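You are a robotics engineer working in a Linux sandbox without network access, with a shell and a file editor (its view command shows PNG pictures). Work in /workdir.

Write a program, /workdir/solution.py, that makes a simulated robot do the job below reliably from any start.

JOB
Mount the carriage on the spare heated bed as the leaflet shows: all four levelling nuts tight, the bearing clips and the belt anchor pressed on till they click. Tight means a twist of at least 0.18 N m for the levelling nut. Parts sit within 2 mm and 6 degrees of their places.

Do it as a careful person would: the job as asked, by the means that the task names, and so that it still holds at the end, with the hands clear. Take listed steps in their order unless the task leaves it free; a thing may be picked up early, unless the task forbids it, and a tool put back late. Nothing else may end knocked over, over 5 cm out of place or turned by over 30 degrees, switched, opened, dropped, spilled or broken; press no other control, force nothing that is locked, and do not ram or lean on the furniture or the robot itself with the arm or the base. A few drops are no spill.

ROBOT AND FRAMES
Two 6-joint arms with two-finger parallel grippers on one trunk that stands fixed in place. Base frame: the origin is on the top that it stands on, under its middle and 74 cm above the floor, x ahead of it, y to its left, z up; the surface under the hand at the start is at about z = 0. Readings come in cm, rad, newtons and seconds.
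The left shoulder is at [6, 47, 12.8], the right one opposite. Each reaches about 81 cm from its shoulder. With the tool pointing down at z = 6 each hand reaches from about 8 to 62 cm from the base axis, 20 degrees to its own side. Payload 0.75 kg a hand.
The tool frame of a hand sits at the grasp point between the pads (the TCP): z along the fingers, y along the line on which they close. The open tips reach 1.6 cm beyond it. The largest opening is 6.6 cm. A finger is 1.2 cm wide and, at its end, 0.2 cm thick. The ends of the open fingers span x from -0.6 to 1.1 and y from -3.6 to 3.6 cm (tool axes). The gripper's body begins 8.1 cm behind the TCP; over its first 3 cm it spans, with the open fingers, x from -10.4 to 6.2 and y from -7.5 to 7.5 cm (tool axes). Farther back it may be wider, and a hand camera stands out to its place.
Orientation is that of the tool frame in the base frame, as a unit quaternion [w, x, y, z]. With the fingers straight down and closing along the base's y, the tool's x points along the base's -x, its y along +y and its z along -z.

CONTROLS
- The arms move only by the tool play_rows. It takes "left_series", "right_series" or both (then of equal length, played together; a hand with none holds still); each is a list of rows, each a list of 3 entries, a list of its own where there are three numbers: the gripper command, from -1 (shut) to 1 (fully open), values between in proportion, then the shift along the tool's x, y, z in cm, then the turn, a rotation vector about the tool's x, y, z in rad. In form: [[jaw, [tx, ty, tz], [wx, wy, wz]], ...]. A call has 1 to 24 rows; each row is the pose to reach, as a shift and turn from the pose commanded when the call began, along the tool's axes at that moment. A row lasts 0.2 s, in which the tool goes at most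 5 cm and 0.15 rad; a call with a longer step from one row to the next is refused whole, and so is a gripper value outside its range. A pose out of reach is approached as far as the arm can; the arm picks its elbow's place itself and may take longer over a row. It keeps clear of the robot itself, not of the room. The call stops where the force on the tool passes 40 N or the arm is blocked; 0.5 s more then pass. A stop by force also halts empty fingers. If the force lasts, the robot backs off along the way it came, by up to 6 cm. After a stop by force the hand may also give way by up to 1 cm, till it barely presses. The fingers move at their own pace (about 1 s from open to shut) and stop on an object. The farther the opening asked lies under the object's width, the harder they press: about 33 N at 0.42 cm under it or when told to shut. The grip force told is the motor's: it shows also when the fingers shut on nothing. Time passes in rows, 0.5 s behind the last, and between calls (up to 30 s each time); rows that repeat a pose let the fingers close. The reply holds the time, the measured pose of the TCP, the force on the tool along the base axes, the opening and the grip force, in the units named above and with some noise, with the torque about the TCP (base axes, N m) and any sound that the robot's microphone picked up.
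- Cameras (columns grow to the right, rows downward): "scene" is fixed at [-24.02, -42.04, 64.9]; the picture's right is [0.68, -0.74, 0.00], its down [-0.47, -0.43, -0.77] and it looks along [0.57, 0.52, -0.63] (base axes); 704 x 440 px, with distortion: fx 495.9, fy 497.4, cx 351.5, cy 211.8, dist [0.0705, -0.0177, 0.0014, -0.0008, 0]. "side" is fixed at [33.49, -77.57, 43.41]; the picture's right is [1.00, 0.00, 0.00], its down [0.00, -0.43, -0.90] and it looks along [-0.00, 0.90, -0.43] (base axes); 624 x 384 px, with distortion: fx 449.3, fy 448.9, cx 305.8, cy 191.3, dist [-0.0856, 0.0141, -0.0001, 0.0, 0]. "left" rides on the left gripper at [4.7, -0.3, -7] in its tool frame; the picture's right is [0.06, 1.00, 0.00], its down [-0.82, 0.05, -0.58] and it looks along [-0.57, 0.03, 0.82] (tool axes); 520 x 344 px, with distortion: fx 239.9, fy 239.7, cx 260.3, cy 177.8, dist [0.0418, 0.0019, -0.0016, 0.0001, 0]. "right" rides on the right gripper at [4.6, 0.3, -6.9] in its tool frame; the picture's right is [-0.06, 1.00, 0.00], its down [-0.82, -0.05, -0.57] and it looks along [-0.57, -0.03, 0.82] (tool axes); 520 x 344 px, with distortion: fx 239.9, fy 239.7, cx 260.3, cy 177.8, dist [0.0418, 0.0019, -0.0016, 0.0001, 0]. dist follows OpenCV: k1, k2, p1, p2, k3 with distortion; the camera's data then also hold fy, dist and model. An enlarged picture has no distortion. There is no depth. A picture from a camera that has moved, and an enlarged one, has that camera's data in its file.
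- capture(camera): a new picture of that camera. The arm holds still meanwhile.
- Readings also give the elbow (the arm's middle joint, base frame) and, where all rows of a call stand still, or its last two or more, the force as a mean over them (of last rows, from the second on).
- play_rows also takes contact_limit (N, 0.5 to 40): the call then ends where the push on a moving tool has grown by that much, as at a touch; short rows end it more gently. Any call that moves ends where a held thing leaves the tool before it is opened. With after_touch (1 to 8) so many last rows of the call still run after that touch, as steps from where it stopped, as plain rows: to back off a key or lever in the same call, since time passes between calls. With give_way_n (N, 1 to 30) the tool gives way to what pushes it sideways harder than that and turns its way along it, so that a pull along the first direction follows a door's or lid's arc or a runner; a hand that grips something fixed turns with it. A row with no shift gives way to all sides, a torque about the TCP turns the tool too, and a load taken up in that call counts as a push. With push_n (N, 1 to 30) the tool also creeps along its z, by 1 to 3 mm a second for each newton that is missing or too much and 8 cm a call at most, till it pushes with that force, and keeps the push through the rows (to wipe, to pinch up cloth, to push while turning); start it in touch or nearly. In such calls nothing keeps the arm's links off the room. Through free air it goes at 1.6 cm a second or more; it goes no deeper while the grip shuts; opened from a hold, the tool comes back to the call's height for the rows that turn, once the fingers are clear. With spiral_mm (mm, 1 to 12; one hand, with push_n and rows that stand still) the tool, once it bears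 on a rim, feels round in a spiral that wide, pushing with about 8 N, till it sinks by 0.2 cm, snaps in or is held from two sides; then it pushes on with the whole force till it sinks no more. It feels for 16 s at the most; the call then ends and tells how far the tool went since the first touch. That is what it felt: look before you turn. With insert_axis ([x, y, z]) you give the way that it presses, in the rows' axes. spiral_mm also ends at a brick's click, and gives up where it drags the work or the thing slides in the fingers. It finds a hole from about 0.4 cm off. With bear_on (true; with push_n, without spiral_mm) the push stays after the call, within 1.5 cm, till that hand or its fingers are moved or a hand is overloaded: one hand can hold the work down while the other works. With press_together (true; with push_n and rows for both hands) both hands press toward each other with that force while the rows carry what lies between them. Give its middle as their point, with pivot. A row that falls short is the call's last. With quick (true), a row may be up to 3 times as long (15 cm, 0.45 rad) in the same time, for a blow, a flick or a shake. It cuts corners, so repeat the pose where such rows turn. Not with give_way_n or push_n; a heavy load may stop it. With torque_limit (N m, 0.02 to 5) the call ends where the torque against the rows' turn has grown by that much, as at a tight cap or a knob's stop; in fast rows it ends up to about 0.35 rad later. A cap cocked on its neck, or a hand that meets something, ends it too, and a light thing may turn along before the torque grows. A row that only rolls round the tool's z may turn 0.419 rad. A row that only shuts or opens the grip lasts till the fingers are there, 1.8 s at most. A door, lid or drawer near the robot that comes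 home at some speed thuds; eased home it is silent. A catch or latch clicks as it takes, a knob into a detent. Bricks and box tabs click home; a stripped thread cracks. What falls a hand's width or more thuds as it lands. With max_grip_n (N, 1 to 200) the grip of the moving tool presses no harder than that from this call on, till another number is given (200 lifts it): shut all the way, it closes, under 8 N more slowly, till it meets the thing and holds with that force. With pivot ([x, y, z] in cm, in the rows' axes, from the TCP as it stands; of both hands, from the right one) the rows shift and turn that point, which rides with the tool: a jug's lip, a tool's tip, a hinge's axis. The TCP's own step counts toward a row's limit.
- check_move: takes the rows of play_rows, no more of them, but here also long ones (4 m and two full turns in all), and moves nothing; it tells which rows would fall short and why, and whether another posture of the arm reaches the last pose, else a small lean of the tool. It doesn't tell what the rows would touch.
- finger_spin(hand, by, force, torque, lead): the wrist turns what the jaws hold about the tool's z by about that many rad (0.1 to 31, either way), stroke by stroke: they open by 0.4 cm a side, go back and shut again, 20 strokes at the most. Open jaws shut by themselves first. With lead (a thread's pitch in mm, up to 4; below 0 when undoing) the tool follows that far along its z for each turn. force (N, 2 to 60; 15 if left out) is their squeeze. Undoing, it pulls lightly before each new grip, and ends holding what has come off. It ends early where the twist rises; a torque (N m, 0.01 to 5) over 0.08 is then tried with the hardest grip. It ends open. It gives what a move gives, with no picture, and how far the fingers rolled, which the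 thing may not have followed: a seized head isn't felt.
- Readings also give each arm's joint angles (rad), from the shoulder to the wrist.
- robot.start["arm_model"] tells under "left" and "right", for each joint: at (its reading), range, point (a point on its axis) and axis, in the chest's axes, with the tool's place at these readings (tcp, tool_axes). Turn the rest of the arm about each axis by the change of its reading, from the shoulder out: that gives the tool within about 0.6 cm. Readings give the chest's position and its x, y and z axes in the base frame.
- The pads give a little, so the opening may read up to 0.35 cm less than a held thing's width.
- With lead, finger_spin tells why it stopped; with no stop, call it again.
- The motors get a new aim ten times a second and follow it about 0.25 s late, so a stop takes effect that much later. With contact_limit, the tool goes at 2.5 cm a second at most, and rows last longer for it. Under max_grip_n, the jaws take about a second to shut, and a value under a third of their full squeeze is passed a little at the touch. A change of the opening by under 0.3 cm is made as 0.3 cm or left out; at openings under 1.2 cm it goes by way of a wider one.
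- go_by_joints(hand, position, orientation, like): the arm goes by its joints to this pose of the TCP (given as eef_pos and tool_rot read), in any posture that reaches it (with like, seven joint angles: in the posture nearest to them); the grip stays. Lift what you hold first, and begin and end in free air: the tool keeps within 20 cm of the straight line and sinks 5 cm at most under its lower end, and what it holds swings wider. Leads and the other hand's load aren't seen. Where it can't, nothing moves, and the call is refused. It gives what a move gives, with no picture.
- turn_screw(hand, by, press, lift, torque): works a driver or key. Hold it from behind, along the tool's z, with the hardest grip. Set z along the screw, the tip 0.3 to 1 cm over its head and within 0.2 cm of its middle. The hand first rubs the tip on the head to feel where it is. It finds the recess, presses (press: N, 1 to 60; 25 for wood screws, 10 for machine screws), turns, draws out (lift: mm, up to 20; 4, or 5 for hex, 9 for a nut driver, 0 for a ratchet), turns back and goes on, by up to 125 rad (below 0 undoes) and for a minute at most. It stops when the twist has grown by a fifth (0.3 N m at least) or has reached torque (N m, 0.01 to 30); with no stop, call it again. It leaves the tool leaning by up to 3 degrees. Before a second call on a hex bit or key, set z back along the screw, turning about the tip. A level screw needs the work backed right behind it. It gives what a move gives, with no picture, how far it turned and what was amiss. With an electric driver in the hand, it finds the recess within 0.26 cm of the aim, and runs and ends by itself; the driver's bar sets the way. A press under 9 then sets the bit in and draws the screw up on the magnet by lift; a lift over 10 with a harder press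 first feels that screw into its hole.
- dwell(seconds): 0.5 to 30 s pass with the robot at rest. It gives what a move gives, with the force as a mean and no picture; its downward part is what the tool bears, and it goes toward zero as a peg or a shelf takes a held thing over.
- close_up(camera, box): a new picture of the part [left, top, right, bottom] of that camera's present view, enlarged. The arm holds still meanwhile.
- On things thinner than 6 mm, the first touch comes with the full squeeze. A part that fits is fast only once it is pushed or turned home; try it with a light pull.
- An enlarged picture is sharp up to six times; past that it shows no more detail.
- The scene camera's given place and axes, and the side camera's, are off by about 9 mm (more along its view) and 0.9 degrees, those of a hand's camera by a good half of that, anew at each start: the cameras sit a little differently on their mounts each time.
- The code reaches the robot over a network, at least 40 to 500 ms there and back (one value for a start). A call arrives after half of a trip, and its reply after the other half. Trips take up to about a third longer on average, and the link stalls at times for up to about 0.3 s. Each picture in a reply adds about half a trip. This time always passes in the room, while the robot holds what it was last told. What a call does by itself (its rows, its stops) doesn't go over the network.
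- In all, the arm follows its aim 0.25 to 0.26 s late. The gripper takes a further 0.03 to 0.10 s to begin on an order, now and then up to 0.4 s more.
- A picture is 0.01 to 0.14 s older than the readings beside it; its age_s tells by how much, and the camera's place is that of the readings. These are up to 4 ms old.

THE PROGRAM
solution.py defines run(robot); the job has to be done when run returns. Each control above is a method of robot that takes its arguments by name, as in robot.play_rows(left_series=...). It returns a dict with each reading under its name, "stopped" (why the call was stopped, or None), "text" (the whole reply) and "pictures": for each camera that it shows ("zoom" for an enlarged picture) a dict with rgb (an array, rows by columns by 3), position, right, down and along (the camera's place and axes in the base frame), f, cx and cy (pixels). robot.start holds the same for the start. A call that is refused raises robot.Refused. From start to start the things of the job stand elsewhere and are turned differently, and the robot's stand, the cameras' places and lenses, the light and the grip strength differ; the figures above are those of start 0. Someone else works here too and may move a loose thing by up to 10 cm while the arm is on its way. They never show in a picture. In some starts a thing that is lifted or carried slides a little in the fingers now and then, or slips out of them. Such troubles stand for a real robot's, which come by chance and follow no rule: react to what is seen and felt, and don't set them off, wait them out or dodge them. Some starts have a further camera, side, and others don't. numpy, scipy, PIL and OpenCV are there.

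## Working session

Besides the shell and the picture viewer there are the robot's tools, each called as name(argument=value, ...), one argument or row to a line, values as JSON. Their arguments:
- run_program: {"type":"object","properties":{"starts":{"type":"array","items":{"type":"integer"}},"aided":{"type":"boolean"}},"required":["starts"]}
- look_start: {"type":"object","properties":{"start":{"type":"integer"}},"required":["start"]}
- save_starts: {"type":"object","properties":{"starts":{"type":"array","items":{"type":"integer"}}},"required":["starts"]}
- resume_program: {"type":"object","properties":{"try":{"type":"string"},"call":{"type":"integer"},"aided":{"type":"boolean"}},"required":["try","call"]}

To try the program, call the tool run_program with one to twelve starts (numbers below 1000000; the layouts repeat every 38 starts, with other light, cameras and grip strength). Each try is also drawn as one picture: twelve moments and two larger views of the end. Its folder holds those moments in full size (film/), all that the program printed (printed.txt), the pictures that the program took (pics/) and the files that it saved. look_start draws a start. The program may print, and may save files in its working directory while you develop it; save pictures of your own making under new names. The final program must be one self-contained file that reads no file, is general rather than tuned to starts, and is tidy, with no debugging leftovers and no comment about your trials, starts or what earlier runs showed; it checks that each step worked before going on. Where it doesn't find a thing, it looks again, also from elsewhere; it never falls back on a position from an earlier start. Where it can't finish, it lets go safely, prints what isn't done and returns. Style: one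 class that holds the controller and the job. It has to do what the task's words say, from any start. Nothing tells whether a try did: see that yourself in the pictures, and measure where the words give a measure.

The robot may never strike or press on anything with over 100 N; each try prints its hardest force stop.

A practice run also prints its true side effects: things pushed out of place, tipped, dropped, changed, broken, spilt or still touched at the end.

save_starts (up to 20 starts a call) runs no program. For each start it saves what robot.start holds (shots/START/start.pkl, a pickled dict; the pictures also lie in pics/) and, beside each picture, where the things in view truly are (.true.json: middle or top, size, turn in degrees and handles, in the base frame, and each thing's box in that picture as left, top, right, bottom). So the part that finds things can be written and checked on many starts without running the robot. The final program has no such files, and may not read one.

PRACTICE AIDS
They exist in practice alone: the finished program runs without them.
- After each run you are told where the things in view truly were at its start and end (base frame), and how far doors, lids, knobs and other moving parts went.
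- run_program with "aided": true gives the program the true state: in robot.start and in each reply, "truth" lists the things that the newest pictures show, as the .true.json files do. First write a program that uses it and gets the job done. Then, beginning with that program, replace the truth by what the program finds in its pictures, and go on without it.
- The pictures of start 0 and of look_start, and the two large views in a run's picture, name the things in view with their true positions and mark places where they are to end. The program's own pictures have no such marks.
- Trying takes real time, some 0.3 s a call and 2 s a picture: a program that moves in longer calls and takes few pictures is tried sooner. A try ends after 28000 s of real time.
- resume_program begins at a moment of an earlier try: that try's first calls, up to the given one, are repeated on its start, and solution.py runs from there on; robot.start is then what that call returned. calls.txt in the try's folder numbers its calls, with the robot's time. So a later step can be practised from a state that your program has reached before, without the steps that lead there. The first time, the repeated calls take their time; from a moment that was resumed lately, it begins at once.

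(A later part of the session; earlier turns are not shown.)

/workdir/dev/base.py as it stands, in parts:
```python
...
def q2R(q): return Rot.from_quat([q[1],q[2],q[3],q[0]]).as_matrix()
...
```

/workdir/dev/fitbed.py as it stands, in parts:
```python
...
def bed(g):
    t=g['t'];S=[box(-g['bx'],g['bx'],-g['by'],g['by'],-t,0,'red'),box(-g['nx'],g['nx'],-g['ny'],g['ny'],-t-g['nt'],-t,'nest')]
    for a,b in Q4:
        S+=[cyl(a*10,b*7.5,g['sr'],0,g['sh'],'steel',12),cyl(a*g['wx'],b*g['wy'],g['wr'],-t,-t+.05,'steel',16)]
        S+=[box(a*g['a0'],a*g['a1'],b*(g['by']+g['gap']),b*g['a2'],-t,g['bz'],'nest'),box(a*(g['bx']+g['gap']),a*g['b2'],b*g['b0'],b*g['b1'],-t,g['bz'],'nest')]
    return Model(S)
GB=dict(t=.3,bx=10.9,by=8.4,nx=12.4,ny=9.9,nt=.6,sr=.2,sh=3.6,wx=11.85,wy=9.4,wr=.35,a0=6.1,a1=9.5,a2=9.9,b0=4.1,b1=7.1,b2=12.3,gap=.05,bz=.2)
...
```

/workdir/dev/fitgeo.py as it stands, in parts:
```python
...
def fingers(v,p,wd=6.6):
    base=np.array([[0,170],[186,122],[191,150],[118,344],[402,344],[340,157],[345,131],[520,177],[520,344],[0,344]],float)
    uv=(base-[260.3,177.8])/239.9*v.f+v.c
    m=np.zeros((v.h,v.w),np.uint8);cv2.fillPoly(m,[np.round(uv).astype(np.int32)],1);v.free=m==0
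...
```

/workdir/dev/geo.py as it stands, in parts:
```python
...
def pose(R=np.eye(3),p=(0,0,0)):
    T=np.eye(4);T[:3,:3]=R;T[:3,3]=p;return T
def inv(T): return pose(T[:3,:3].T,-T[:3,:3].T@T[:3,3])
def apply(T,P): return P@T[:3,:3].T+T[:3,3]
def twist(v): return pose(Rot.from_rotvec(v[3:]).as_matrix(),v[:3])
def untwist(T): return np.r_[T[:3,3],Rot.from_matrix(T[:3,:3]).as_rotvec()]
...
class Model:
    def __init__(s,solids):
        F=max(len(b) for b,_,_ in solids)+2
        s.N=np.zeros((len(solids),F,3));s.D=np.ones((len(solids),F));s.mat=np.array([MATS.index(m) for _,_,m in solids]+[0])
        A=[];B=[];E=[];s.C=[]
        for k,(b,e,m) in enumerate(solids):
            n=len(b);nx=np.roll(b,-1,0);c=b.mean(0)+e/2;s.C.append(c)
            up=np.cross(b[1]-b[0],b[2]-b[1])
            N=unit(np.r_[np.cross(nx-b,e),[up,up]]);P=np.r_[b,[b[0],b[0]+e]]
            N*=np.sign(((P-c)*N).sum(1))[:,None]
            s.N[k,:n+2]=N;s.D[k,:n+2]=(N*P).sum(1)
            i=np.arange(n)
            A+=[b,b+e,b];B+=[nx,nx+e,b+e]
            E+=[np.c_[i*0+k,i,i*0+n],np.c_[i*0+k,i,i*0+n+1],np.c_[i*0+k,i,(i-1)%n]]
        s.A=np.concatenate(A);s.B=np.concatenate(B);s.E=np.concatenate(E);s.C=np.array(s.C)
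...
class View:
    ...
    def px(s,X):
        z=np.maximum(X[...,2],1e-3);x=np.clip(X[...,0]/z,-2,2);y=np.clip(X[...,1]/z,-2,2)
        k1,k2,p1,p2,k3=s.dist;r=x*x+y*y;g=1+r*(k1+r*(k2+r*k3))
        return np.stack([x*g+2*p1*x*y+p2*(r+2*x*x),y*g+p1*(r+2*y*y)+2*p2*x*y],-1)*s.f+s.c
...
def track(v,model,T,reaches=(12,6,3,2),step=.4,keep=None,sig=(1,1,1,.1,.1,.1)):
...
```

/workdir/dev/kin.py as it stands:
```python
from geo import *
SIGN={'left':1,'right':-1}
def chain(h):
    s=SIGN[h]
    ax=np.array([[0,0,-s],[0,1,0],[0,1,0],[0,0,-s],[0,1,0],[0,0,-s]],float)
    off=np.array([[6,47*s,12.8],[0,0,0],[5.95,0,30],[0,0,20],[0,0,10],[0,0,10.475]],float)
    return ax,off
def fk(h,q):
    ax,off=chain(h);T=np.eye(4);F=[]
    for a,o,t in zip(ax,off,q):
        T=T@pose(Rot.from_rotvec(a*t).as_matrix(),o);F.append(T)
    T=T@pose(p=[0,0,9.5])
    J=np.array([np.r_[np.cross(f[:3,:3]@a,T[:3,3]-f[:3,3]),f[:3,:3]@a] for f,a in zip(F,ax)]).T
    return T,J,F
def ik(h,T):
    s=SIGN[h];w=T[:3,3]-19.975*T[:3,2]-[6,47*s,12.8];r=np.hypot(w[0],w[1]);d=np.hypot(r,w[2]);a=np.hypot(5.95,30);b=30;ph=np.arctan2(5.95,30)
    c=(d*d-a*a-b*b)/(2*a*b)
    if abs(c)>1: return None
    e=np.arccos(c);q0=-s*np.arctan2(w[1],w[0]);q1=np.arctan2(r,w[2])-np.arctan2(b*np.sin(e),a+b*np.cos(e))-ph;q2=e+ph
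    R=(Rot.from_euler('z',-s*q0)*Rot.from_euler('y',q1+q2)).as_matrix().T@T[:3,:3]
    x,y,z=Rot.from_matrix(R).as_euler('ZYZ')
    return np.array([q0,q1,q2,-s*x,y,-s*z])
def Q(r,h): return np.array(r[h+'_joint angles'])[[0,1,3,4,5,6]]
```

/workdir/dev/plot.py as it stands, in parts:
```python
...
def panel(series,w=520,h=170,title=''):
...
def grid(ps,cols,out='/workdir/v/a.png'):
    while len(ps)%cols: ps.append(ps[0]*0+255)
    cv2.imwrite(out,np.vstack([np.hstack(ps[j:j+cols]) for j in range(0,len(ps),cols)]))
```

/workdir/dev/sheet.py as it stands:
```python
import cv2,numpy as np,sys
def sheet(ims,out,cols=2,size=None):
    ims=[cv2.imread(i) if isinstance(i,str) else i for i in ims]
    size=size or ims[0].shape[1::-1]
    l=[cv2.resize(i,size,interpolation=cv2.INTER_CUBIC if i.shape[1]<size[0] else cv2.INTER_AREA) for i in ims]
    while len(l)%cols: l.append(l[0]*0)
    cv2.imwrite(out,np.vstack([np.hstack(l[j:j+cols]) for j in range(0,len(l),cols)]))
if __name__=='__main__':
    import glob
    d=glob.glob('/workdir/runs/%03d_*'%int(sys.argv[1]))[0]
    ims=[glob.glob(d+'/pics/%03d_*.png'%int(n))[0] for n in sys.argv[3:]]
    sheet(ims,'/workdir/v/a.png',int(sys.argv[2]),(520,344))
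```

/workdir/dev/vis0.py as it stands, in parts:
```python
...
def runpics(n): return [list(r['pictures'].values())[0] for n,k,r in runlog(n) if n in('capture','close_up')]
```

View /workdir/v/a.png

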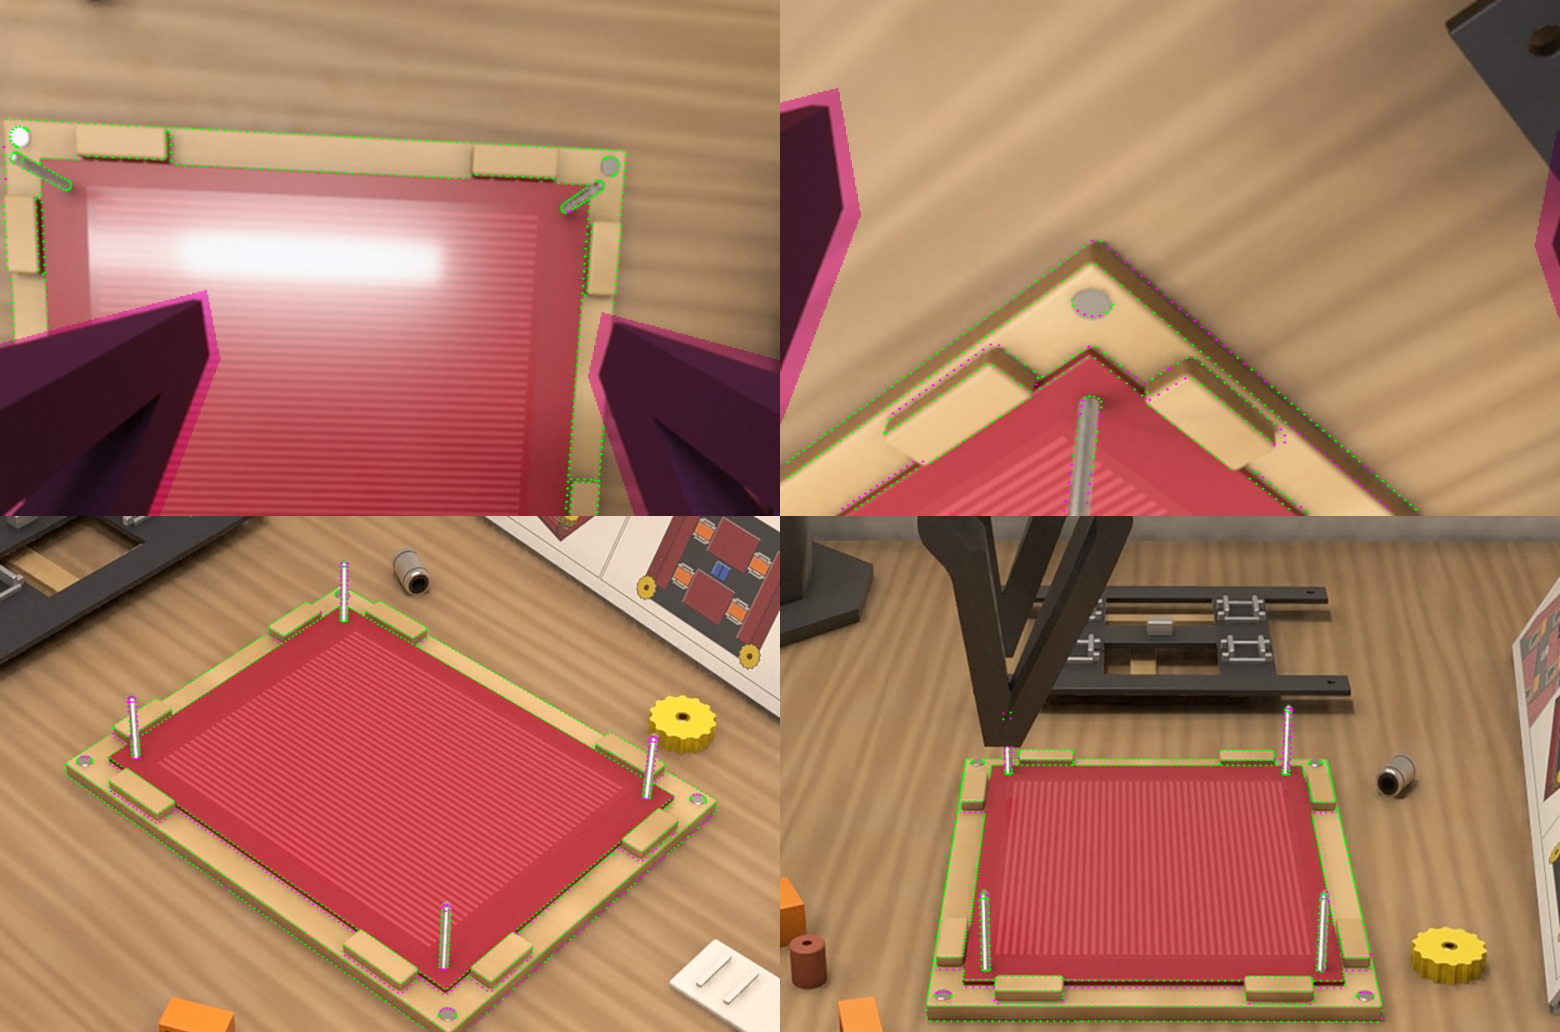

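```bash
cd /workdir; cat > dev/cal1.py <<'E'
import os; os.chdir('/workdir')
from fitbed import *
from kin import *
GB.update(t=.3,bx=10.97,by=8.47,nx=12.47,ny=9.97,nt=.75,sh=3.38,wx=11.8,wy=9.3,wr=.4,a0=6.03,a1=9.47,a2=9.77,b0=4.03,b1=6.97,b2=12.27,gap=.1,bz=.25)
mod=bed(GB)
B=pose(Rot.from_euler('z',90,degrees=True).as_matrix(),[34.8,8.3,1.1])
def rays(v,uv):
    n=cv2.undistortPoints(np.array(uv,float)[:,None],np.array([[v.f[0],0,v.c[0]],[0,v.f[1],v.c[1]],[0,0,1]]),v.dist)[:,0]
    return np.c_[n,np.ones(len(n))]
def coarse(v,T):
    f=cv2.GaussianBlur(v.im,(0,0),1)+8
    m=((f[...,0]/f[...,1]>1.55)&(f[...,2]/f[...,1]>.9)&v.free).astype(np.uint8)
    m=cv2.morphologyEx(m,cv2.MORPH_OPEN,np.ones((3,3)))
    n,lab,st,_=cv2.connectedComponentsWithStats(m);k=1+st[1:,4].argmax()
    h=np.zeros_like(m);cv2.fillConvexPoly(h,cv2.convexHull(cv2.findNonZero((lab==k).astype(np.uint8))),1)
    c=cv2.findContours(h,0,1)[0][0][:,0]
    ok=cv2.erode(v.free.astype(np.uint8),np.ones((9,9)),borderValue=0)[c[:,1],c[:,0]]&cv2.dilate(m,np.ones((5,5)))[c[:,1],c[:,0]]
    d=rays(v,c[ok>0][::3])
    def res(x):
        C=inv(T)@twist(x);D=d@C[:3,:3].T;P=C[:3,3]-D*(C[2,3]/D[:,2])[:,None]
        return np.r_[np.maximum(np.abs(P[:,0])-11,np.abs(P[:,1])-8.5),x[:3]*.3,x[3:]*3]
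    x=least_squares(res,np.zeros(6),loss='soft_l1',f_scale=.5).x
    x=least_squares(res,x,loss='cauchy',f_scale=.2).x
    return inv(inv(T)@twist(x))
if __name__=='__main__':
    out={}
    for s in (0,3,4):
        L=pickle.load(open(f'runs/006_start{s}/log.pkl','rb'));D=[]
        for i,(n,kw,r) in enumerate(L):
            if n!='capture':continue
            h=kw['camera'];v=View(r['pictures'][h]);fingers(v,None)
            if h=='right': v.free=v.free[:,::-1].copy()
            v.free=cv2.erode(v.free.astype(np.uint8),np.ones((15,15)))>0
            T=coarse(v,inv(v.T)@B);T,m,sc=track(v,mod,T,(5,3,2,2),step=.5)
            D.append(dict(h=h,T=T,sc=sc,n=len(m['r']),q=Q(L[i-1][2],h),cam=v.T,r=L[i-1][2],cmd=kw['cmd'][h],m=m,v=v))
        out[s]=D;print(s,np.array([d['sc'] for d in D]).round(2))
    pickle.dump(out,open('dev/cal1.pkl','wb'))
E
cd dev; time python3 cal1.py
```

```text
0 [0.93 0.94 0.93 1.   0.92 0.9  0.99 0.93 0.98 0.95 0.94 0.92 0.87 0.89 0.94 0.92 0.96 0.93 0.94 0.9  0.92 0.96 0.91 0.93 0.97 0.98 0.95 0.93 0.92 0.92 0.94 0.97 0.91 0.88 0.94 0.97 0.96 0.92 0.92
 0.92 0.84 0.96 0.93 0.9  0.93 0.84 0.91 0.92 0.87 0.93 0.87 0.86 0.87 0.86 0.9  0.9  0.87 0.94 0.88 0.93 0.88 0.92 0.9  0.95 0.93 0.88 0.88 0.96 0.88 0.91 0.96 0.89]
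3 [0.86 0.98 0.97 0.94 0.94 0.93 0.98 0.98 0.93 0.98 0.34 0.94 0.89 0.82 0.95 0.92 0.92 0.37 0.91 0.91 0.9  0.97 0.95 0.93 0.97 0.97 0.9  0.96 0.89 0.92 0.85 0.94 0.95 0.94 0.88 0.92 0.96 0.95 0.94
 0.97 0.91 0.9  0.84 0.95 0.95 0.93 0.93 0.91 0.94 0.94 0.9  0.95 0.89 0.87 0.92 0.9  0.85 0.88 0.87 0.95 0.93 0.87 0.88 0.92 0.96 0.9  0.9  0.93 0.89 0.92 0.94 0.95]
4 [0.95 0.91 0.88 0.9  0.92 0.93 0.89 0.88 0.94 0.94 0.45 0.47 0.91 0.82 0.83 0.2  0.92 0.9  0.92 0.91 0.9  0.88 0.96 0.82 0.87 0.92 0.8  0.85 0.82 0.82 0.85 0.85 0.91 0.89 0.84 0.94 0.94 0.98 0.93
 0.9  0.92 0.95 0.86 0.97 0.92 0.92 0.91 0.95 0.95 0.94 0.92 0.92 0.9  0.92 0.9  0.94 0.84 0.85 0.94 0.91 0.9  0.93 0.9  0.85 0.96 0.9  0.88 0.93 0.93 0.94 0.92 0.98]
real	0m26.729s
user	0m38.954s
sys	0m2.555s
```

```bash
cd /workdir; cat > dev/cal2.py <<'E'
import os; os.chdir('/workdir')
import sys; sys.path.insert(0,'dev')
from vis0 import *
from kin import *
A=pickle.load(open('dev/cal1.pkl','rb'))
def tool(r,h): return pose(q2R(r[h+'_tool_rot']),r[h+'_eef_pos'])
def grav(h,q):
    T,J,F=fk(h,q);tau=np.zeros(6)
    for k,m,c in ((1,.8,[2,0,21]),(2,.8,[0,0,10]),(3,.4,[0,0,5]),(4,.1,[0,0,5]),(5,.8,[0,0,-1])):
        p=apply(F[k],np.array(c,float))
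        for i in range(k+1): tau[i]+=J[3:,i]@np.cross(p-F[i][:3,3],[0,0,-m*.0981])
    return tau
if __name__=='__main__':
  for s,D in A.items():
    for h in('left','right'):
        d=[x for x in D if x['h']==h]
        for i,x in enumerate(d): x['dir']=np.sign(x['q']-d[i-1]['q']) if i else np.zeros(6); x['tau']=grav(h,x['q'])
        d=[x for x in d if x['sc']>.78]
        M=inv(tool(d[0]['r'],h))@d[0]['cam']
        if s==0: print(h,np.mean([inv(tool(x['r'],h))@x['cam'] for x in d],0).round(4))
        for x in d:
            x['qq']=ik(h,x['cam']@inv(M))
            if np.abs(x['qq']-x['q']).max()>.02: x['qq']=x['q']
        def resid(v,use):
            B=pose(Rot.from_euler('z',90,degrees=True).as_matrix(),[34.8,8.3,1.1])@twist(v[:6]*[1,1,use['base'],use['base'],use['base'],1]);R=[]
            for x in d:
                q=x['q']+v[6:12]+use['c']*v[18:24]*x['tau']+use['b']*v[24:30]*x['dir']
                T=fk(h,q)[0];C=T@inv(fk(h,x['q'])[0])@x['cam']@twist(v[12:18])
                E=inv(C)@B@inv(x['T'])
                e=untwist(E);p=x['T'][:3,3]
                R.append(np.r_[apply(E,p)-p,np.degrees(e[3:])])
            return np.array(R)
        for use in (dict(base=0,c=0,b=0),dict(base=1,c=0,b=0),dict(base=0,c=1,b=0),dict(base=0,c=1,b=1),dict(base=1,c=1,b=1)):
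            r=least_squares(lambda v:np.r_[(resid(v,use)*[1,1,1,.4,.4,.4]).ravel(),v*.02],np.zeros(30));v=r.x
            print(s,h,list(use.values()),resid(v,use).std(0).round(2),'bed',v[:3].round(2),np.degrees(v[3:6]).round(1),'dq',np.degrees(v[6:12]).round(1),'mount',v[12:15].round(2),np.degrees(v[15:18]).round(1))
        print('    c',np.degrees(v[18:24]).round(2),'b',np.degrees(v[24:30]).round(2))
E
time python3 dev/cal2.py
```

```text
left [[ 0.06  -0.817 -0.574  4.73 ]
 [ 0.998  0.049  0.034 -0.281]
 [ 0.    -0.575  0.818 -7.012]
 [ 0.     0.     0.     1.   ]]
0 left [0, 0, 0] [0.05 0.04 0.07 0.19 0.47 0.11] bed [ 0.08  0.06 -0.  ] [ 0.  -0.   0.9] dq [-1.2  0.1 -0.2  1.   2.  17.3] mount [ 1.24  0.22 -0.16] [ -0.2 -10.3  14.7]
0 left [1, 0, 0] [0.04 0.03 0.07 0.19 0.47 0.11] bed [ 0.05  0.03 -0.02] [0.1 0.2 1.1] dq [-1.3  0.1 -0.1  1.1  1.9 16.3] mount [ 1.14  0.17 -0.13] [-0.2 -9.6 13.7]
0 left [0, 1, 0] [0.05 0.04 0.07 0.2  0.47 0.12] bed [ 0.04  0.03 -0.  ] [-0.  -0.   0.9] dq [-1.2  0.3  0.3  1.   2.  17.5] mount [ 1.25  0.21 -0.15] [ -0.2 -10.3  14.8]
0 left [0, 1, 1] [0.05 0.04 0.06 0.19 0.44 0.14] bed [ 0.05  0.04 -0.  ] [-0.   0.   0.9] dq [-1.2  0.3  0.3  1.   2.1 18.5] mount [ 1.34  0.23 -0.12] [ -0.2 -11.   15.7]
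0 left [1, 1, 1] [0.04 0.04 0.07 0.2  0.43 0.13] bed [-0.01 -0.01 -0.21] [0.2 0.1 1. ] dq [-1.3  0.5  0.   1.1  1.9 12. ] mount [ 0.79  0.06 -0.09] [-0.2 -7.2 10.3]
    c [ 0.   -0.03 -0.08 -0.04  0.27  0.  ] b [-0.01  0.03  0.   -0.04 -0.01  0.09]
right [[-0.06  -0.817 -0.573  4.695]
 [ 0.998 -0.049 -0.034  0.261]
 [-0.    -0.574  0.819 -6.803]
 [ 0.     0.     0.     1.   ]]
0 right [0, 0, 0] [0.05 0.05 0.06 0.26 0.24 0.15] bed [-0.4   0.21 -0.  ] [-0.   0.  -0.2] dq [-0.8 -0.1  0.2  1.3  1.6  5.2] mount [-1.37  0.04 -1.31] [-0.1  6.5 -8.5]
0 right [1, 0, 0] [0.03 0.04 0.05 0.24 0.24 0.13] bed [-0.46  0.24 -0.51] [ 0.5  0.3 -0.5] dq [-0.9  0.4  0.1  1.5  1.5  9.6] mount [-1.78  0.17 -1.26] [ -0.    8.9 -11.8]
0 right [0, 1, 0] [0.05 0.05 0.06 0.26 0.24 0.14] bed [-0.39  0.2   0.  ] [-0.  -0.  -0.2] dq [-0.8 -0.1 -0.4  1.3  1.5  6.2] mount [-1.46  0.1  -1.34] [-0.1  7.  -9.3]
0 right [0, 1, 1] [0.05 0.06 0.06 0.26 0.24 0.13] bed [-0.4   0.21  0.  ] [ 0.  -0.  -0.2] dq [-0.8 -0.1 -0.7  1.3  1.5  5.3] mount [-1.39  0.07 -1.34] [-0.1  6.5 -8.6]
0 right [1, 1, 1] [0.03 0.04 0.05 0.24 0.24 0.13] bed [-0.49  0.26 -0.39] [ 0.5  0.2 -0.5] dq [-0.9  0.3  0.   1.5  1.6  9.1] mount [-1.74  0.17 -1.3 ] [ -0.    8.7 -11.5]
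    c [-0.    0.    0.04 -0.   -0.23  0.  ] b [ 0.01  0.02  0.01  0.02 -0.01 -0.01]
3 left [0, 0, 0] [0.03 0.02 0.03 0.11 0.19 0.1 ] bed [-0.09 -0.07 -0.  ] [-0.   0.   0.2] dq [ 0.3 -0.1  0.1 -1.6  0.  -1.2] mount [-0.33  0.22  0.99] [-0.4  1.6 -2.7]
3 left [1, 0, 0] [0.02 0.01 0.03 0.09 0.18 0.09] bed [-0.13 -0.1   0.26] [-0.3  0.1  0. ] dq [ 0.4 -0.4  0.1 -1.7  0.1 -3.6] mount [-0.49  0.22  1.  ] [-0.4  2.9 -4.6]
3 left [0, 1, 0] [0.03 0.02 0.03 0.1  0.18 0.1 ] bed [-0.09 -0.07 -0.  ] [-0.  -0.   0.1] dq [ 0.3 -0.1  0.5 -1.6  0.1 -7.2] mount [-0.75  0.24  1.06] [-0.4  5.  -7.6]
3 left [0, 1, 1] [0.03 0.02 0.03 0.1  0.18 0.1 ] bed [-0.08 -0.06  0.  ] [-0.   0.   0.1] dq [ 0.3 -0.1  0.6 -1.6  0.1 -9.7] mount [-0.91  0.26  1.09] [-0.4  6.5 -9.6]
3 left [1, 1, 1] [0.02 0.01 0.02 0.09 0.17 0.1 ] bed [-0.16 -0.12  0.14] [-0.3  0.1  0. ] dq [ 0.4 -0.2  0.3 -1.7  0.1 -7.5] mount [-0.77  0.22  1.07] [-0.4  5.2 -7.8]
    c [ 0.   -0.01 -0.05  0.09  0.18 -0.  ] b [-0.   -0.01 -0.01  0.01 -0.01  0.03]
3 right [0, 0, 0] [0.04 0.04 0.04 0.17 0.19 0.08] bed [-0.55  0.29 -0.  ] [ 0.  -0.   0.2] dq [ 0.7 -0.   0.6 -2.6  0.2 -6.9] mount [ 0.38  0.25 -0.07] [-0.5 -4.6  6.9]
3 right [1, 0, 0] [0.03 0.02 0.03 0.14 0.19 0.07] bed [-0.47  0.25 -0.02] [ 0.2 -0.4 -0.1] dq [ 0.7 -0.3  0.7 -2.4  0.  -1.5] mount [-0.02  0.13  0.08] [-0.5 -1.6  2.7]
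3 right [0, 1, 0] [0.04 0.04 0.04 0.17 0.19 0.08] bed [-0.6   0.31 -0.  ] [0.  0.  0.1] dq [ 0.7 -0.3  0.7 -2.6  0.1 -8.9] mount [ 0.55  0.26 -0.05] [-0.5 -5.8  8.5]
3 right [0, 1, 1] [0.04 0.04 0.04 0.16 0.19 0.08] bed [-0.6   0.31 -0.  ] [ 0.  -0.   0.1] dq [ 0.7 -0.4  0.5 -2.6  0.2 -9.5] mount [ 0.59  0.25 -0.03] [-0.5 -6.1  9. ]
3 right [1, 1, 1] [0.03 0.02 0.03 0.13 0.18 0.07] bed [-0.52  0.27 -0.02] [ 0.2 -0.3 -0.1] dq [ 0.7 -0.4  1.1 -2.4  0.  -3.2] mount [0.11 0.13 0.07] [-0.5 -2.6  4.1]
    c [ 0.    0.01 -0.05  0.   -0.05 -0.  ] b [ 0.01  0.    0.01 -0.01 -0.    0.  ]
4 left [0, 0, 0] [0.03 0.03 0.05 0.18 0.33 0.11] bed [-0.17 -0.13 -0.  ] [-0.  -0.   0.1] dq [-0.   0.1 -0.1 -0.8  0.2  1.3] mount [0.07 0.66 0.81] [ 0.  -0.5  0.8]
4 left [1, 0, 0] [0.03 0.03 0.04 0.19 0.31 0.11] bed [-0.21 -0.16  0.15] [-0.1  0.3  0.3] dq [-0.1 -0.2 -0.  -0.7  0.2  1.9] mount [0.11 0.63 0.86] [ 0.  -0.8  1.2]
4 left [0, 1, 0] [0.03 0.03 0.05 0.18 0.33 0.11] bed [-0.17 -0.13 -0.  ] [0.  0.  0.1] dq [-0.   0.1  0.1 -0.8  0.3  1.8] mount [0.1  0.64 0.82] [ 0.  -0.7  1.2]
4 left [0, 1, 1] [0.03 0.03 0.05 0.18 0.32 0.11] bed [-0.15 -0.12 -0.  ] [0.  0.  0.2] dq [-0.   0.1  0.4 -0.8  0.3 -0.4] mount [-0.04  0.62  0.85] [ 0.   0.6 -0.7]
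4 left [1, 1, 1] [0.03 0.04 0.04 0.18 0.3  0.1 ] bed [-0.32 -0.24  0.49] [-0.3  0.6  0.2] dq [-0.1 -0.2  0.7 -0.7  0.2 -3.9] mount [-0.27  0.64  0.83] [-0.   2.5 -3.5]
    c [-0.   -0.03 -0.2  -0.34  0.22 -0.  ] b [ 0.03  0.02 -0.    0.05 -0.   -0.  ]
4 right [0, 0, 0] [0.03 0.03 0.03 0.13 0.15 0.08] bed [-0.05  0.02 -0.  ] [ 0.  -0.   0.3] dq [-0.5  0.2 -0.3  2.3  0.  -3.7] mount [ 0.11  0.18 -0.22] [-0.2 -0.2  0.5]
4 right [1, 0, 0] [0.02 0.02 0.03 0.12 0.15 0.08] bed [-0.04  0.02 -0.27] [0.2 0.  0.1] dq [-0.6  0.3 -0.3  2.4 -0.1  3.2] mount [-0.45  0.16 -0.14] [-0.2  3.7 -5. ]
4 right [0, 1, 0] [0.03 0.03 0.03 0.12 0.15 0.08] bed [-0.07  0.04 -0.  ] [-0.  -0.   0.3] dq [-0.5  0.  -0.2  2.3 -0.  -4.2] mount [ 0.16  0.2  -0.24] [-0.2 -0.5  0.9]
4 right [0, 1, 1] [0.03 0.03 0.03 0.12 0.15 0.08] bed [-0.07  0.04  0.  ] [ 0.  -0.   0.3] dq [-0.5  0.  -0.2  2.3  0.  -4.4] mount [ 0.18  0.2  -0.23] [-0.2 -0.6  1.1]
4 right [1, 1, 1] [0.02 0.02 0.03 0.12 0.15 0.08] bed [-0.07  0.04 -0.28] [0.2 0.  0.1] dq [-0.6  0.2 -0.3  2.4 -0.1  2.3] mount [-0.37  0.15 -0.15] [-0.2  3.2 -4.3]
    c [-0.    0.01  0.03  0.08 -0.09  0.  ] b [-0.   -0.   -0.    0.01 -0.02  0.01]
real	2m32.953s
user	2m18.869s
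sys	0m0.678s
```

```bash
cd /workdir; cat > dev/fr1.py <<'E'
from cal2 import *
from plot import *
ps=[[] for i in range(6)]
for s in (0,3,4):
    L=pickle.load(open(f'runs/006_start{s}/log.pkl','rb'))
    D={'left':[],'right':[]}
    for i,(n,kw,r) in enumerate(L):
        if n!='capture':continue
        h=kw['camera'];p,R=kw['cmd'][h];qc=ik(h,pose(R,p));q=Q(L[i-1][2],h)
        if np.abs(q-qc).max()>.2: print(s,h,'other posture',q,qc); 
        D[h].append((q,qc,grav(h,q)))
    for j in range(6):
        ser=[]
        for h in D:
            a=np.array(D[h]);d=np.diff(a[:,1,j]);a=a[1:];e=(a[:,0,j]-a[:,1,j])*1e3;ok=np.abs(e)<150
            for sg in(1,-1):
                k=ok&(d*sg>.05);ser.append((a[k,2,j] if j not in(0,5) else a[k,0,j],e[k]))
        ps[j].append(panel(ser,w=480,h=190,title='start %d joint %d'%(s,j)))
grid(sum(ps,[]),3)
E
cd dev; python3 fr1.py | head
```

```text
(no output)
```

View /workdir/v/a.png

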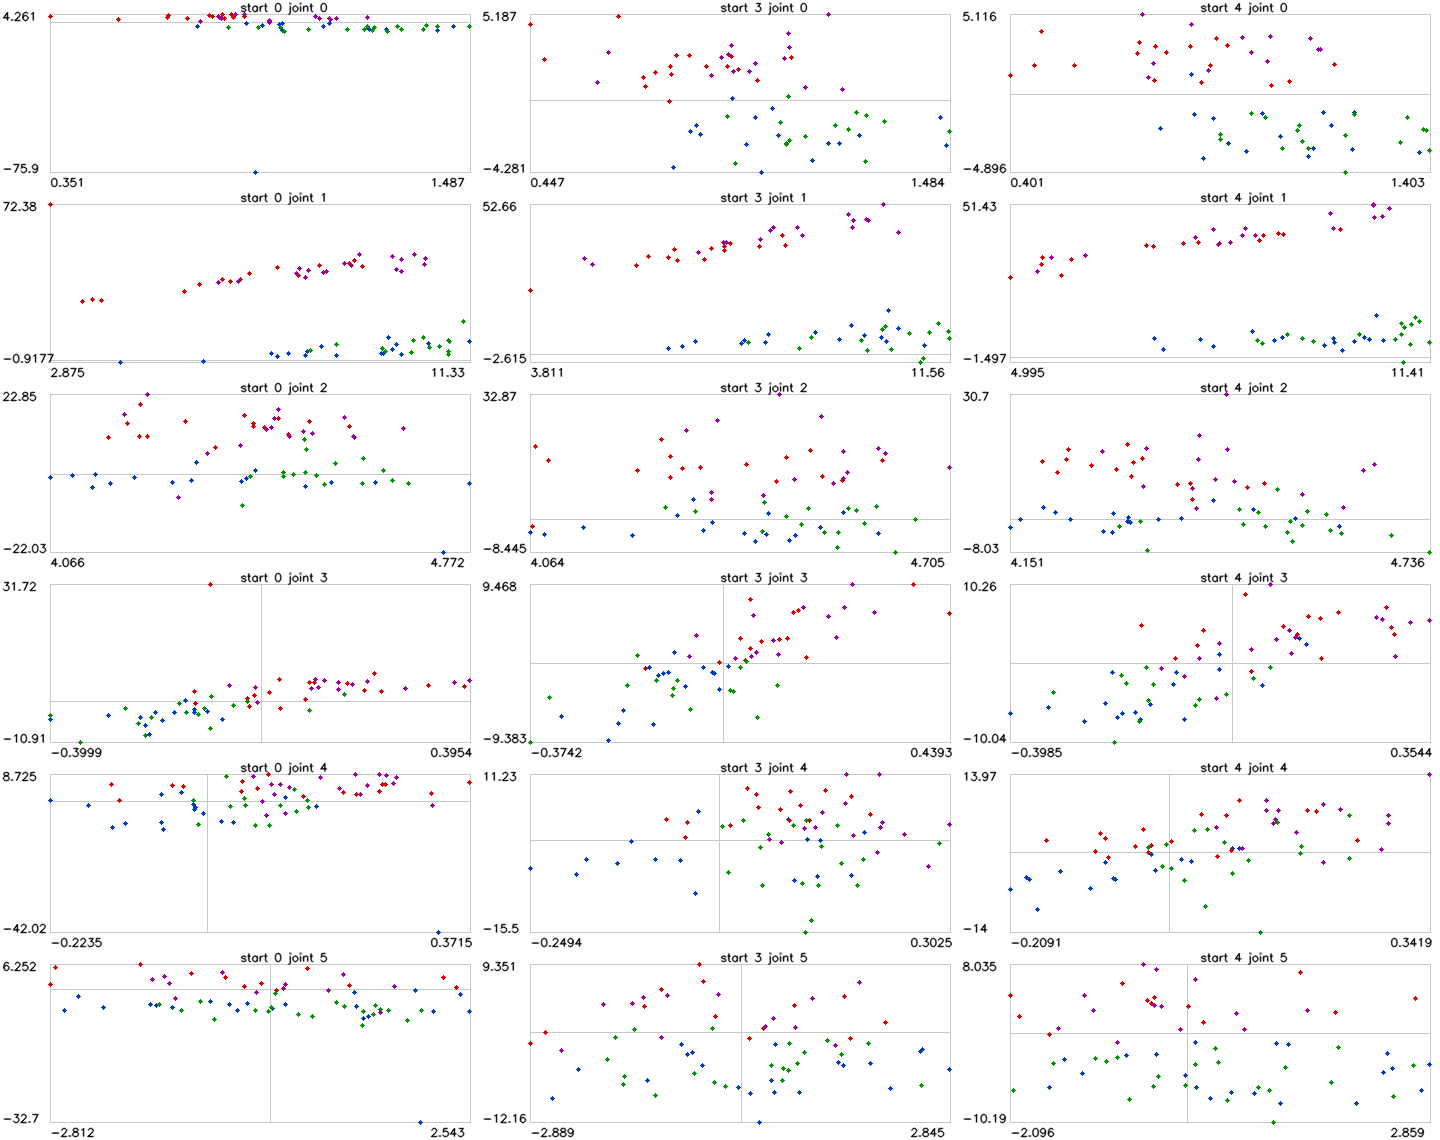

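```bash
cd /workdir; cat > dev/cal3.py <<'E'
from cal2 import *
def rots(axis,t):
    c,s=np.cos(t),np.sin(t);T=np.zeros(t.shape+(4,4));T[...,3,3]=1;T[...,axis,axis]=1;i,j=(axis+1)%3,(axis+2)%3
    T[...,i,i]=T[...,j,j]=c;T[...,j,i]=s;T[...,i,j]=-s;return T
def fkv(h,q,dl=np.zeros(4)):
    s=SIGN[h];T=np.eye(4)
    for ax,sg,o,i in zip((2,1,1,2,1,2),(-s,1,1,-s,1,-s),([0,0,0],[0,0,0],[5.95,0,30+dl[0]],[0,0,20],[0,0,10+dl[1]],[0,0,10.475]),range(6)):
        A=rots(ax,sg*q[...,i]);A[...,:3,3]=o;T=T@A
    return pose(p=[6,47*s,12.8])@T@pose(p=[0,0,9.5])
MOUNT={h:pose(Rot.from_matrix([[.06*s,-.817,-.574],[.998,.049*s,.034*s],[0,-.575,.818]]).as_matrix(),p) for h,s,p in(('left',1,[4.73,-.28,-7.01]),('right',-1,[4.695,.26,-6.8]))}
def info(x):
    v,m,T=x['v'],x['m'],x['T'];res=lambda T:((v.px(apply(T,m['P']))-m['at'])*m['n']).sum(1)
    r=res(T);J=np.array([(res(twist(np.eye(6)[i]*1e-5)@T)-r)/1e-5 for i in range(6)]).T;w=1/(1+(r/.5)**2)**2
    H=J.T@(w[:,None]*J)/1.5**2
    q=x['q'];C=fkv(x['h'],q)@MOUNT[x['h']];Jq=np.array([untwist(inv(C)@fkv(x['h'],q+np.eye(6)[i]*1e-5)@MOUNT[x['h']])/1e-5 for i in range(6)]).T
    return np.linalg.cholesky(np.linalg.inv(np.linalg.inv(H)+Jq@Jq.T*.0007**2+np.diag([.01]*3+[.0003]*3)**2)).T
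SIG=dict(dq=[.04,.02,.02,.06,.06],mount=[1.5]*3+[.1]*3,base=[.2,.2,.2,.005,.005],c=[.001,.002,.02,.02],b=[.002]*6,dl=[.2,.2])
def fit(D,groups,tr):
    sig=np.r_[[2,2,.1],np.concatenate([np.array(SIG[g])*(g in groups) for g in SIG]*2)];n=(len(sig)-3)//2
    S={h:[x for x in D if x['h']==h and x['sc']>.78] for h in SIGN}
    Z={h:{k:np.array([x[k] for x in S[h]]) for k in('q','tau','dir','T','W')} for h in S}
    def err(u):
        v=u*sig;B=pose(Rot.from_euler('z',np.pi/2+v[2]).as_matrix(),[34.8+v[0],8.3+v[1],1.1]);out={}
        for k,h in enumerate(S):
            p=v[3+k*n:][:n];z=Z[h];q=z['q']+np.r_[p[:5],0]+np.r_[0,p[16:20],0]*z['tau']+p[20:26]*z['dir']
            O=pose(p=[6,47*SIGN[h],0]);C=O@twist(np.r_[p[11:16],0])@inv(O)@fkv(h,q,p[26:28])@twist(p[5:11])@MOUNT[h]
            E=np.linalg.inv(C)@B@np.linalg.inv(z['T'])
            out[h]=np.c_[E[:,:3,3],Rot.from_matrix(E[:,:3,:3]).as_rotvec()]
        return out
    def res(u):
        e=err(u);return np.concatenate([np.einsum('nij,nj->ni',Z[h]['W'],e[h])[tr].ravel() for h in S]+[u])
    r=least_squares(res,np.zeros(len(sig)),loss='soft_l1',f_scale=2);e=err(r.x);o=[]
    for h in S:
        p=Z[h]['T'][:,:3,3];d=e[h][:,:3]+np.cross(e[h][:,3:],p);o.append(np.r_[np.sqrt((d**2).mean(0)),np.degrees(np.sqrt((e[h][:,3:]**2).mean(0)))])
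    return r.cost,np.array(o),r.x*sig
for s,D in A.items():
    for h in SIGN:
        d=[x for x in D if x['h']==h]
        for i,x in enumerate(d): x['dir']=np.sign(x['q']-d[i-1]['q']) if i else np.zeros(6); x['tau']=grav(h,x['q']);x['W']=info(x)
if __name__=='__main__':
  for s,D in A.items():
    for g in ([],['base'],['c'],['b'],['dl'],['base','c','b','dl']):
        c,o,v=fit(D,['dq','mount']+g,slice(None));c2,o2,v2=fit(D,['dq','mount']+g,slice(1,None,6))
        print(s,g,round(c),o.mean(0).round(3),'few',o2.mean(0).round(3),v[:2].round(2),np.degrees(v[2]).round(2))
        if not g:
            for k in(0,1): p=v[3+k*28:][:28];print('     dq',np.degrees(p[:5]).round(2),'E',p[5:8].round(2),np.degrees(p[8:11]).round(1))
    for k in(0,1): p=v[3+k*28:][:28];print('     base',p[11:14].round(2),np.degrees(p[14:16]).round(2),'c',np.degrees(p[16:20]).round(2),'b',np.degrees(p[20:26]).round(2),p[26:28].round(2))
E
cd dev; time python3 cal3.py
```

```text
0 [] 110 [0.058 0.051 0.075 0.245 0.375 0.146] few [0.077 0.076 0.086 0.247 0.375 0.143] [-0.53 -0.27] 0.03
     dq [-0.54 -0.06  0.16  1.02  1.76] E [ 0.03 -0.25 -0.28] [-0.1 -0.2  0.7]
     dq [-0.56 -0.11  0.39  1.34  1.56] E [ 0.85 -0.33 -1.2 ] [-0.4 -0.3 -5.4]
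0 ['base'] 91 [0.049 0.045 0.071 0.232 0.365 0.133] few [0.069 0.072 0.084 0.241 0.376 0.143] [-0.69 -0.29] -0.06
0 ['c'] 107 [0.055 0.051 0.074 0.244 0.378 0.149] few [0.08  0.075 0.084 0.247 0.387 0.163] [-0.55 -0.3 ] 0.02
0 ['b'] 105 [0.056 0.048 0.073 0.244 0.375 0.142] few [0.083 0.069 0.082 0.246 0.386 0.135] [-0.55 -0.28] 0.02
0 ['dl'] 107 [0.055 0.049 0.076 0.247 0.373 0.145] few [0.08  0.078 0.088 0.252 0.372 0.143] [-0.59 -0.3 ] 0.01
0 ['base', 'c', 'b', 'dl'] 83 [0.047 0.041 0.068 0.235 0.365 0.13 ] few [0.084 0.077 0.088 0.244 0.402 0.145] [-0.68 -0.32] -0.09
     base [0.   0.16 0.1 ] [ 0.07 -0.11] c [0.01 0.02 0.01 0.12] b [ 0.01 -0.   -0.01  0.01 -0.03  0.01] [-0.06  0.1 ]
     base [ 0.   -0.15 -0.08] [ 0.   -0.36] c [-0.01 -0.02 -0.1  -0.34] b [-0.    0.01  0.02 -0.02  0.01 -0.03] [ 0.02 -0.01]
3 [] 109 [0.051 0.048 0.044 0.165 0.217 0.111] few [0.065 0.057 0.059 0.188 0.225 0.114] [-0.29 -0.4 ] -0.05
     dq [ 0.85 -0.15  0.08 -1.56  0.03] E [-0.82 -0.08  0.71] [ 0.3 -0.4 -2.2]
     dq [ 0.89  0.07  0.47 -2.67  0.1 ] E [-0.22 -0.23 -0.37] [-0.2 -0.5  1.8]
3 ['base'] 71 [0.042 0.039 0.04  0.134 0.201 0.092] few [0.055 0.049 0.05  0.161 0.213 0.102] [-0.14 -0.38] -0.17
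3 ['c'] 102 [0.047 0.046 0.044 0.162 0.216 0.11 ] few [0.068 0.061 0.06  0.185 0.225 0.113] [-0.21 -0.45] -0.08
3 ['b'] 103 [0.05  0.044 0.043 0.163 0.215 0.112] few [0.063 0.059 0.059 0.202 0.238 0.119] [-0.25 -0.42] -0.07
3 ['dl'] 98 [0.049 0.044 0.041 0.156 0.208 0.102] few [0.064 0.055 0.054 0.179 0.216 0.111] [-0.12 -0.46] -0.07
3 ['base', 'c', 'b', 'dl'] 66 [0.041 0.034 0.038 0.131 0.197 0.093] few [0.063 0.054 0.049 0.155 0.213 0.114] [-0.13 -0.49] -0.24
     base [-0.   -0.12  0.12] [-0.02  0.16] c [-0.   -0.03  0.07  0.23] b [-0.   -0.01  0.01  0.01 -0.01  0.02] [0.02 0.06]
     base [0.   0.13 0.13] [-0.12 -0.3 ] c [ 0.01  0.04  0.11 -0.16] b [-0.    0.01  0.01  0.01  0.01  0.01] [-0.05 -0.01]
4 [] 84 [0.051 0.05  0.051 0.174 0.248 0.093] few [0.061 0.053 0.055 0.203 0.267 0.108] [ 0.07 -0.13] 0.13
     dq [ 0.04  0.03  0.   -0.79  0.17] E [-1.    0.07  0.3 ] [-0.1 -0.  -0.4]
     dq [-0.66  0.15 -0.23  2.2  -0.09] E [-0.03  0.1  -0.43] [-0.1 -0.2 -3.1]
4 ['base'] 77 [0.048 0.048 0.051 0.167 0.246 0.091] few [0.059 0.053 0.054 0.177 0.256 0.1  ] [ 0.05 -0.15] 0.06
4 ['c'] 83 [0.05  0.05  0.051 0.171 0.249 0.094] few [0.069 0.056 0.058 0.186 0.274 0.108] [ 0.07 -0.13] 0.13
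4 ['b'] 80 [0.051 0.048 0.051 0.171 0.249 0.093] few [0.067 0.057 0.059 0.203 0.28  0.118] [ 0.08 -0.14] 0.14
4 ['dl'] 83 [0.05  0.05  0.05  0.173 0.247 0.094] few [0.062 0.054 0.054 0.195 0.266 0.106] [ 0.14 -0.16] 0.1
4 ['base', 'c', 'b', 'dl'] 71 [0.048 0.046 0.049 0.165 0.247 0.089] few [0.065 0.054 0.056 0.183 0.277 0.112] [ 0.09 -0.17] 0.06
     base [-0.    0.11  0.09] [0.13 0.04] c [ 0.01  0.01 -0.    0.08] b [ 0.01 -0.    0.02  0.01  0.01 -0.01] [0.05 0.1 ]
     base [ 0.   -0.11  0.03] [-0.06 -0.2 ] c [ 0.   -0.02 -0.08  0.03] b [ 0.    0.01  0.02 -0.    0.01 -0.  ] [0.02 0.05]
real	0m21.436s
user	0m35.236s
sys	0m0.480s
```

```bash
cd /workdir; python3 - <<'E'
s=open('dev/geo.py').read()
s=s.replace("n=len(b);nx=np.roll(b,-1,0);c=b.mean(0)+e/2;s.C.append(c)","n=len(b);e=e+0*b;nx=np.roll(b,-1,0);c=(b+e/2).mean(0);s.C.append(c)").replace("P=np.r_[b,[b[0],b[0]+e]]","P=np.r_[b,[b[0],b[0]+e[0]]]").replace("B+=[nx,nx+e,b+e]","B+=[nx,np.roll(b+e,-1,0),b+e]")
open('dev/geo.py','w').write(s)
E
cat > dev/fing.py <<'E'
from cal3 import *
from fitgeo import *
cal={}
for s,D in A.items():
    c,o,v=fit(D,['dq','mount','base'],slice(None))
    for k,h in enumerate(SIGN): cal[s,h]=v[3+k*28:][:28]
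pickle.dump(cal,open('dev/calp.pkl','wb'))
def finger(g,w):
    S=[]
    for s in(-1,1):
        a=np.array([[g['x0'],w/2+g['y0'],g['z']],[g['x1'],w/2+g['y0'],g['z']],[g['x1'],w/2+g['y1'],g['z']],[g['x0'],w/2+g['y1'],g['z']]])*[1,s,1]
        b=np.array([[g['X0'],w/2+g['Y0'],-3],[g['X1'],w/2+g['Y0'],-3],[g['X1'],w/2+g['Y1'],-3],[g['X0'],w/2+g['Y1'],-3]])*[1,s,1]
        S.append((a,b-a,'black'))
    return Model(S)
G=dict(x0=-.5,x1=.5,y0=0,y1=.2,z=1.6,X0=-1.5,X1=1.5,Y0=.1,Y1=1.8)
P5=runpics(5)
items=[(View(p),w,(0,'left')) for p,w in zip(P5[-5:],(6.6,4.59,3.3,1.6,0))]
for s,D in A.items():
    for h in SIGN: items.append(([x for x in D if x['h']==h][3]['v'],6.6,(s,h)))
ims=[]
for v,w,k in items:
    v.free[:]=True
    T=inv(twist(cal[k][5:11])@MOUNT[k[1]]);mo=finger(G,w)
    im=cv2.resize(v.rgb[...,::-1],None,fx=3,fy=3,interpolation=cv2.INTER_CUBIC);im=(255*(im/255.)**.6).astype(np.uint8)
    for a,b in zip(mo.A,mo.B): cv2.line(im,*[tuple(((v.px(apply(T,p))+.5)*3).astype(int)) for p in(a,b)],(0,255,0),1)
    ims.append(im[270:720,330:1230])
sheet([ims[i] for i in(0,3,6,7,8,9)],'v/a.png',2,(760,380))
E
cd dev; python3 fing.py
```

```text
(no output)
```

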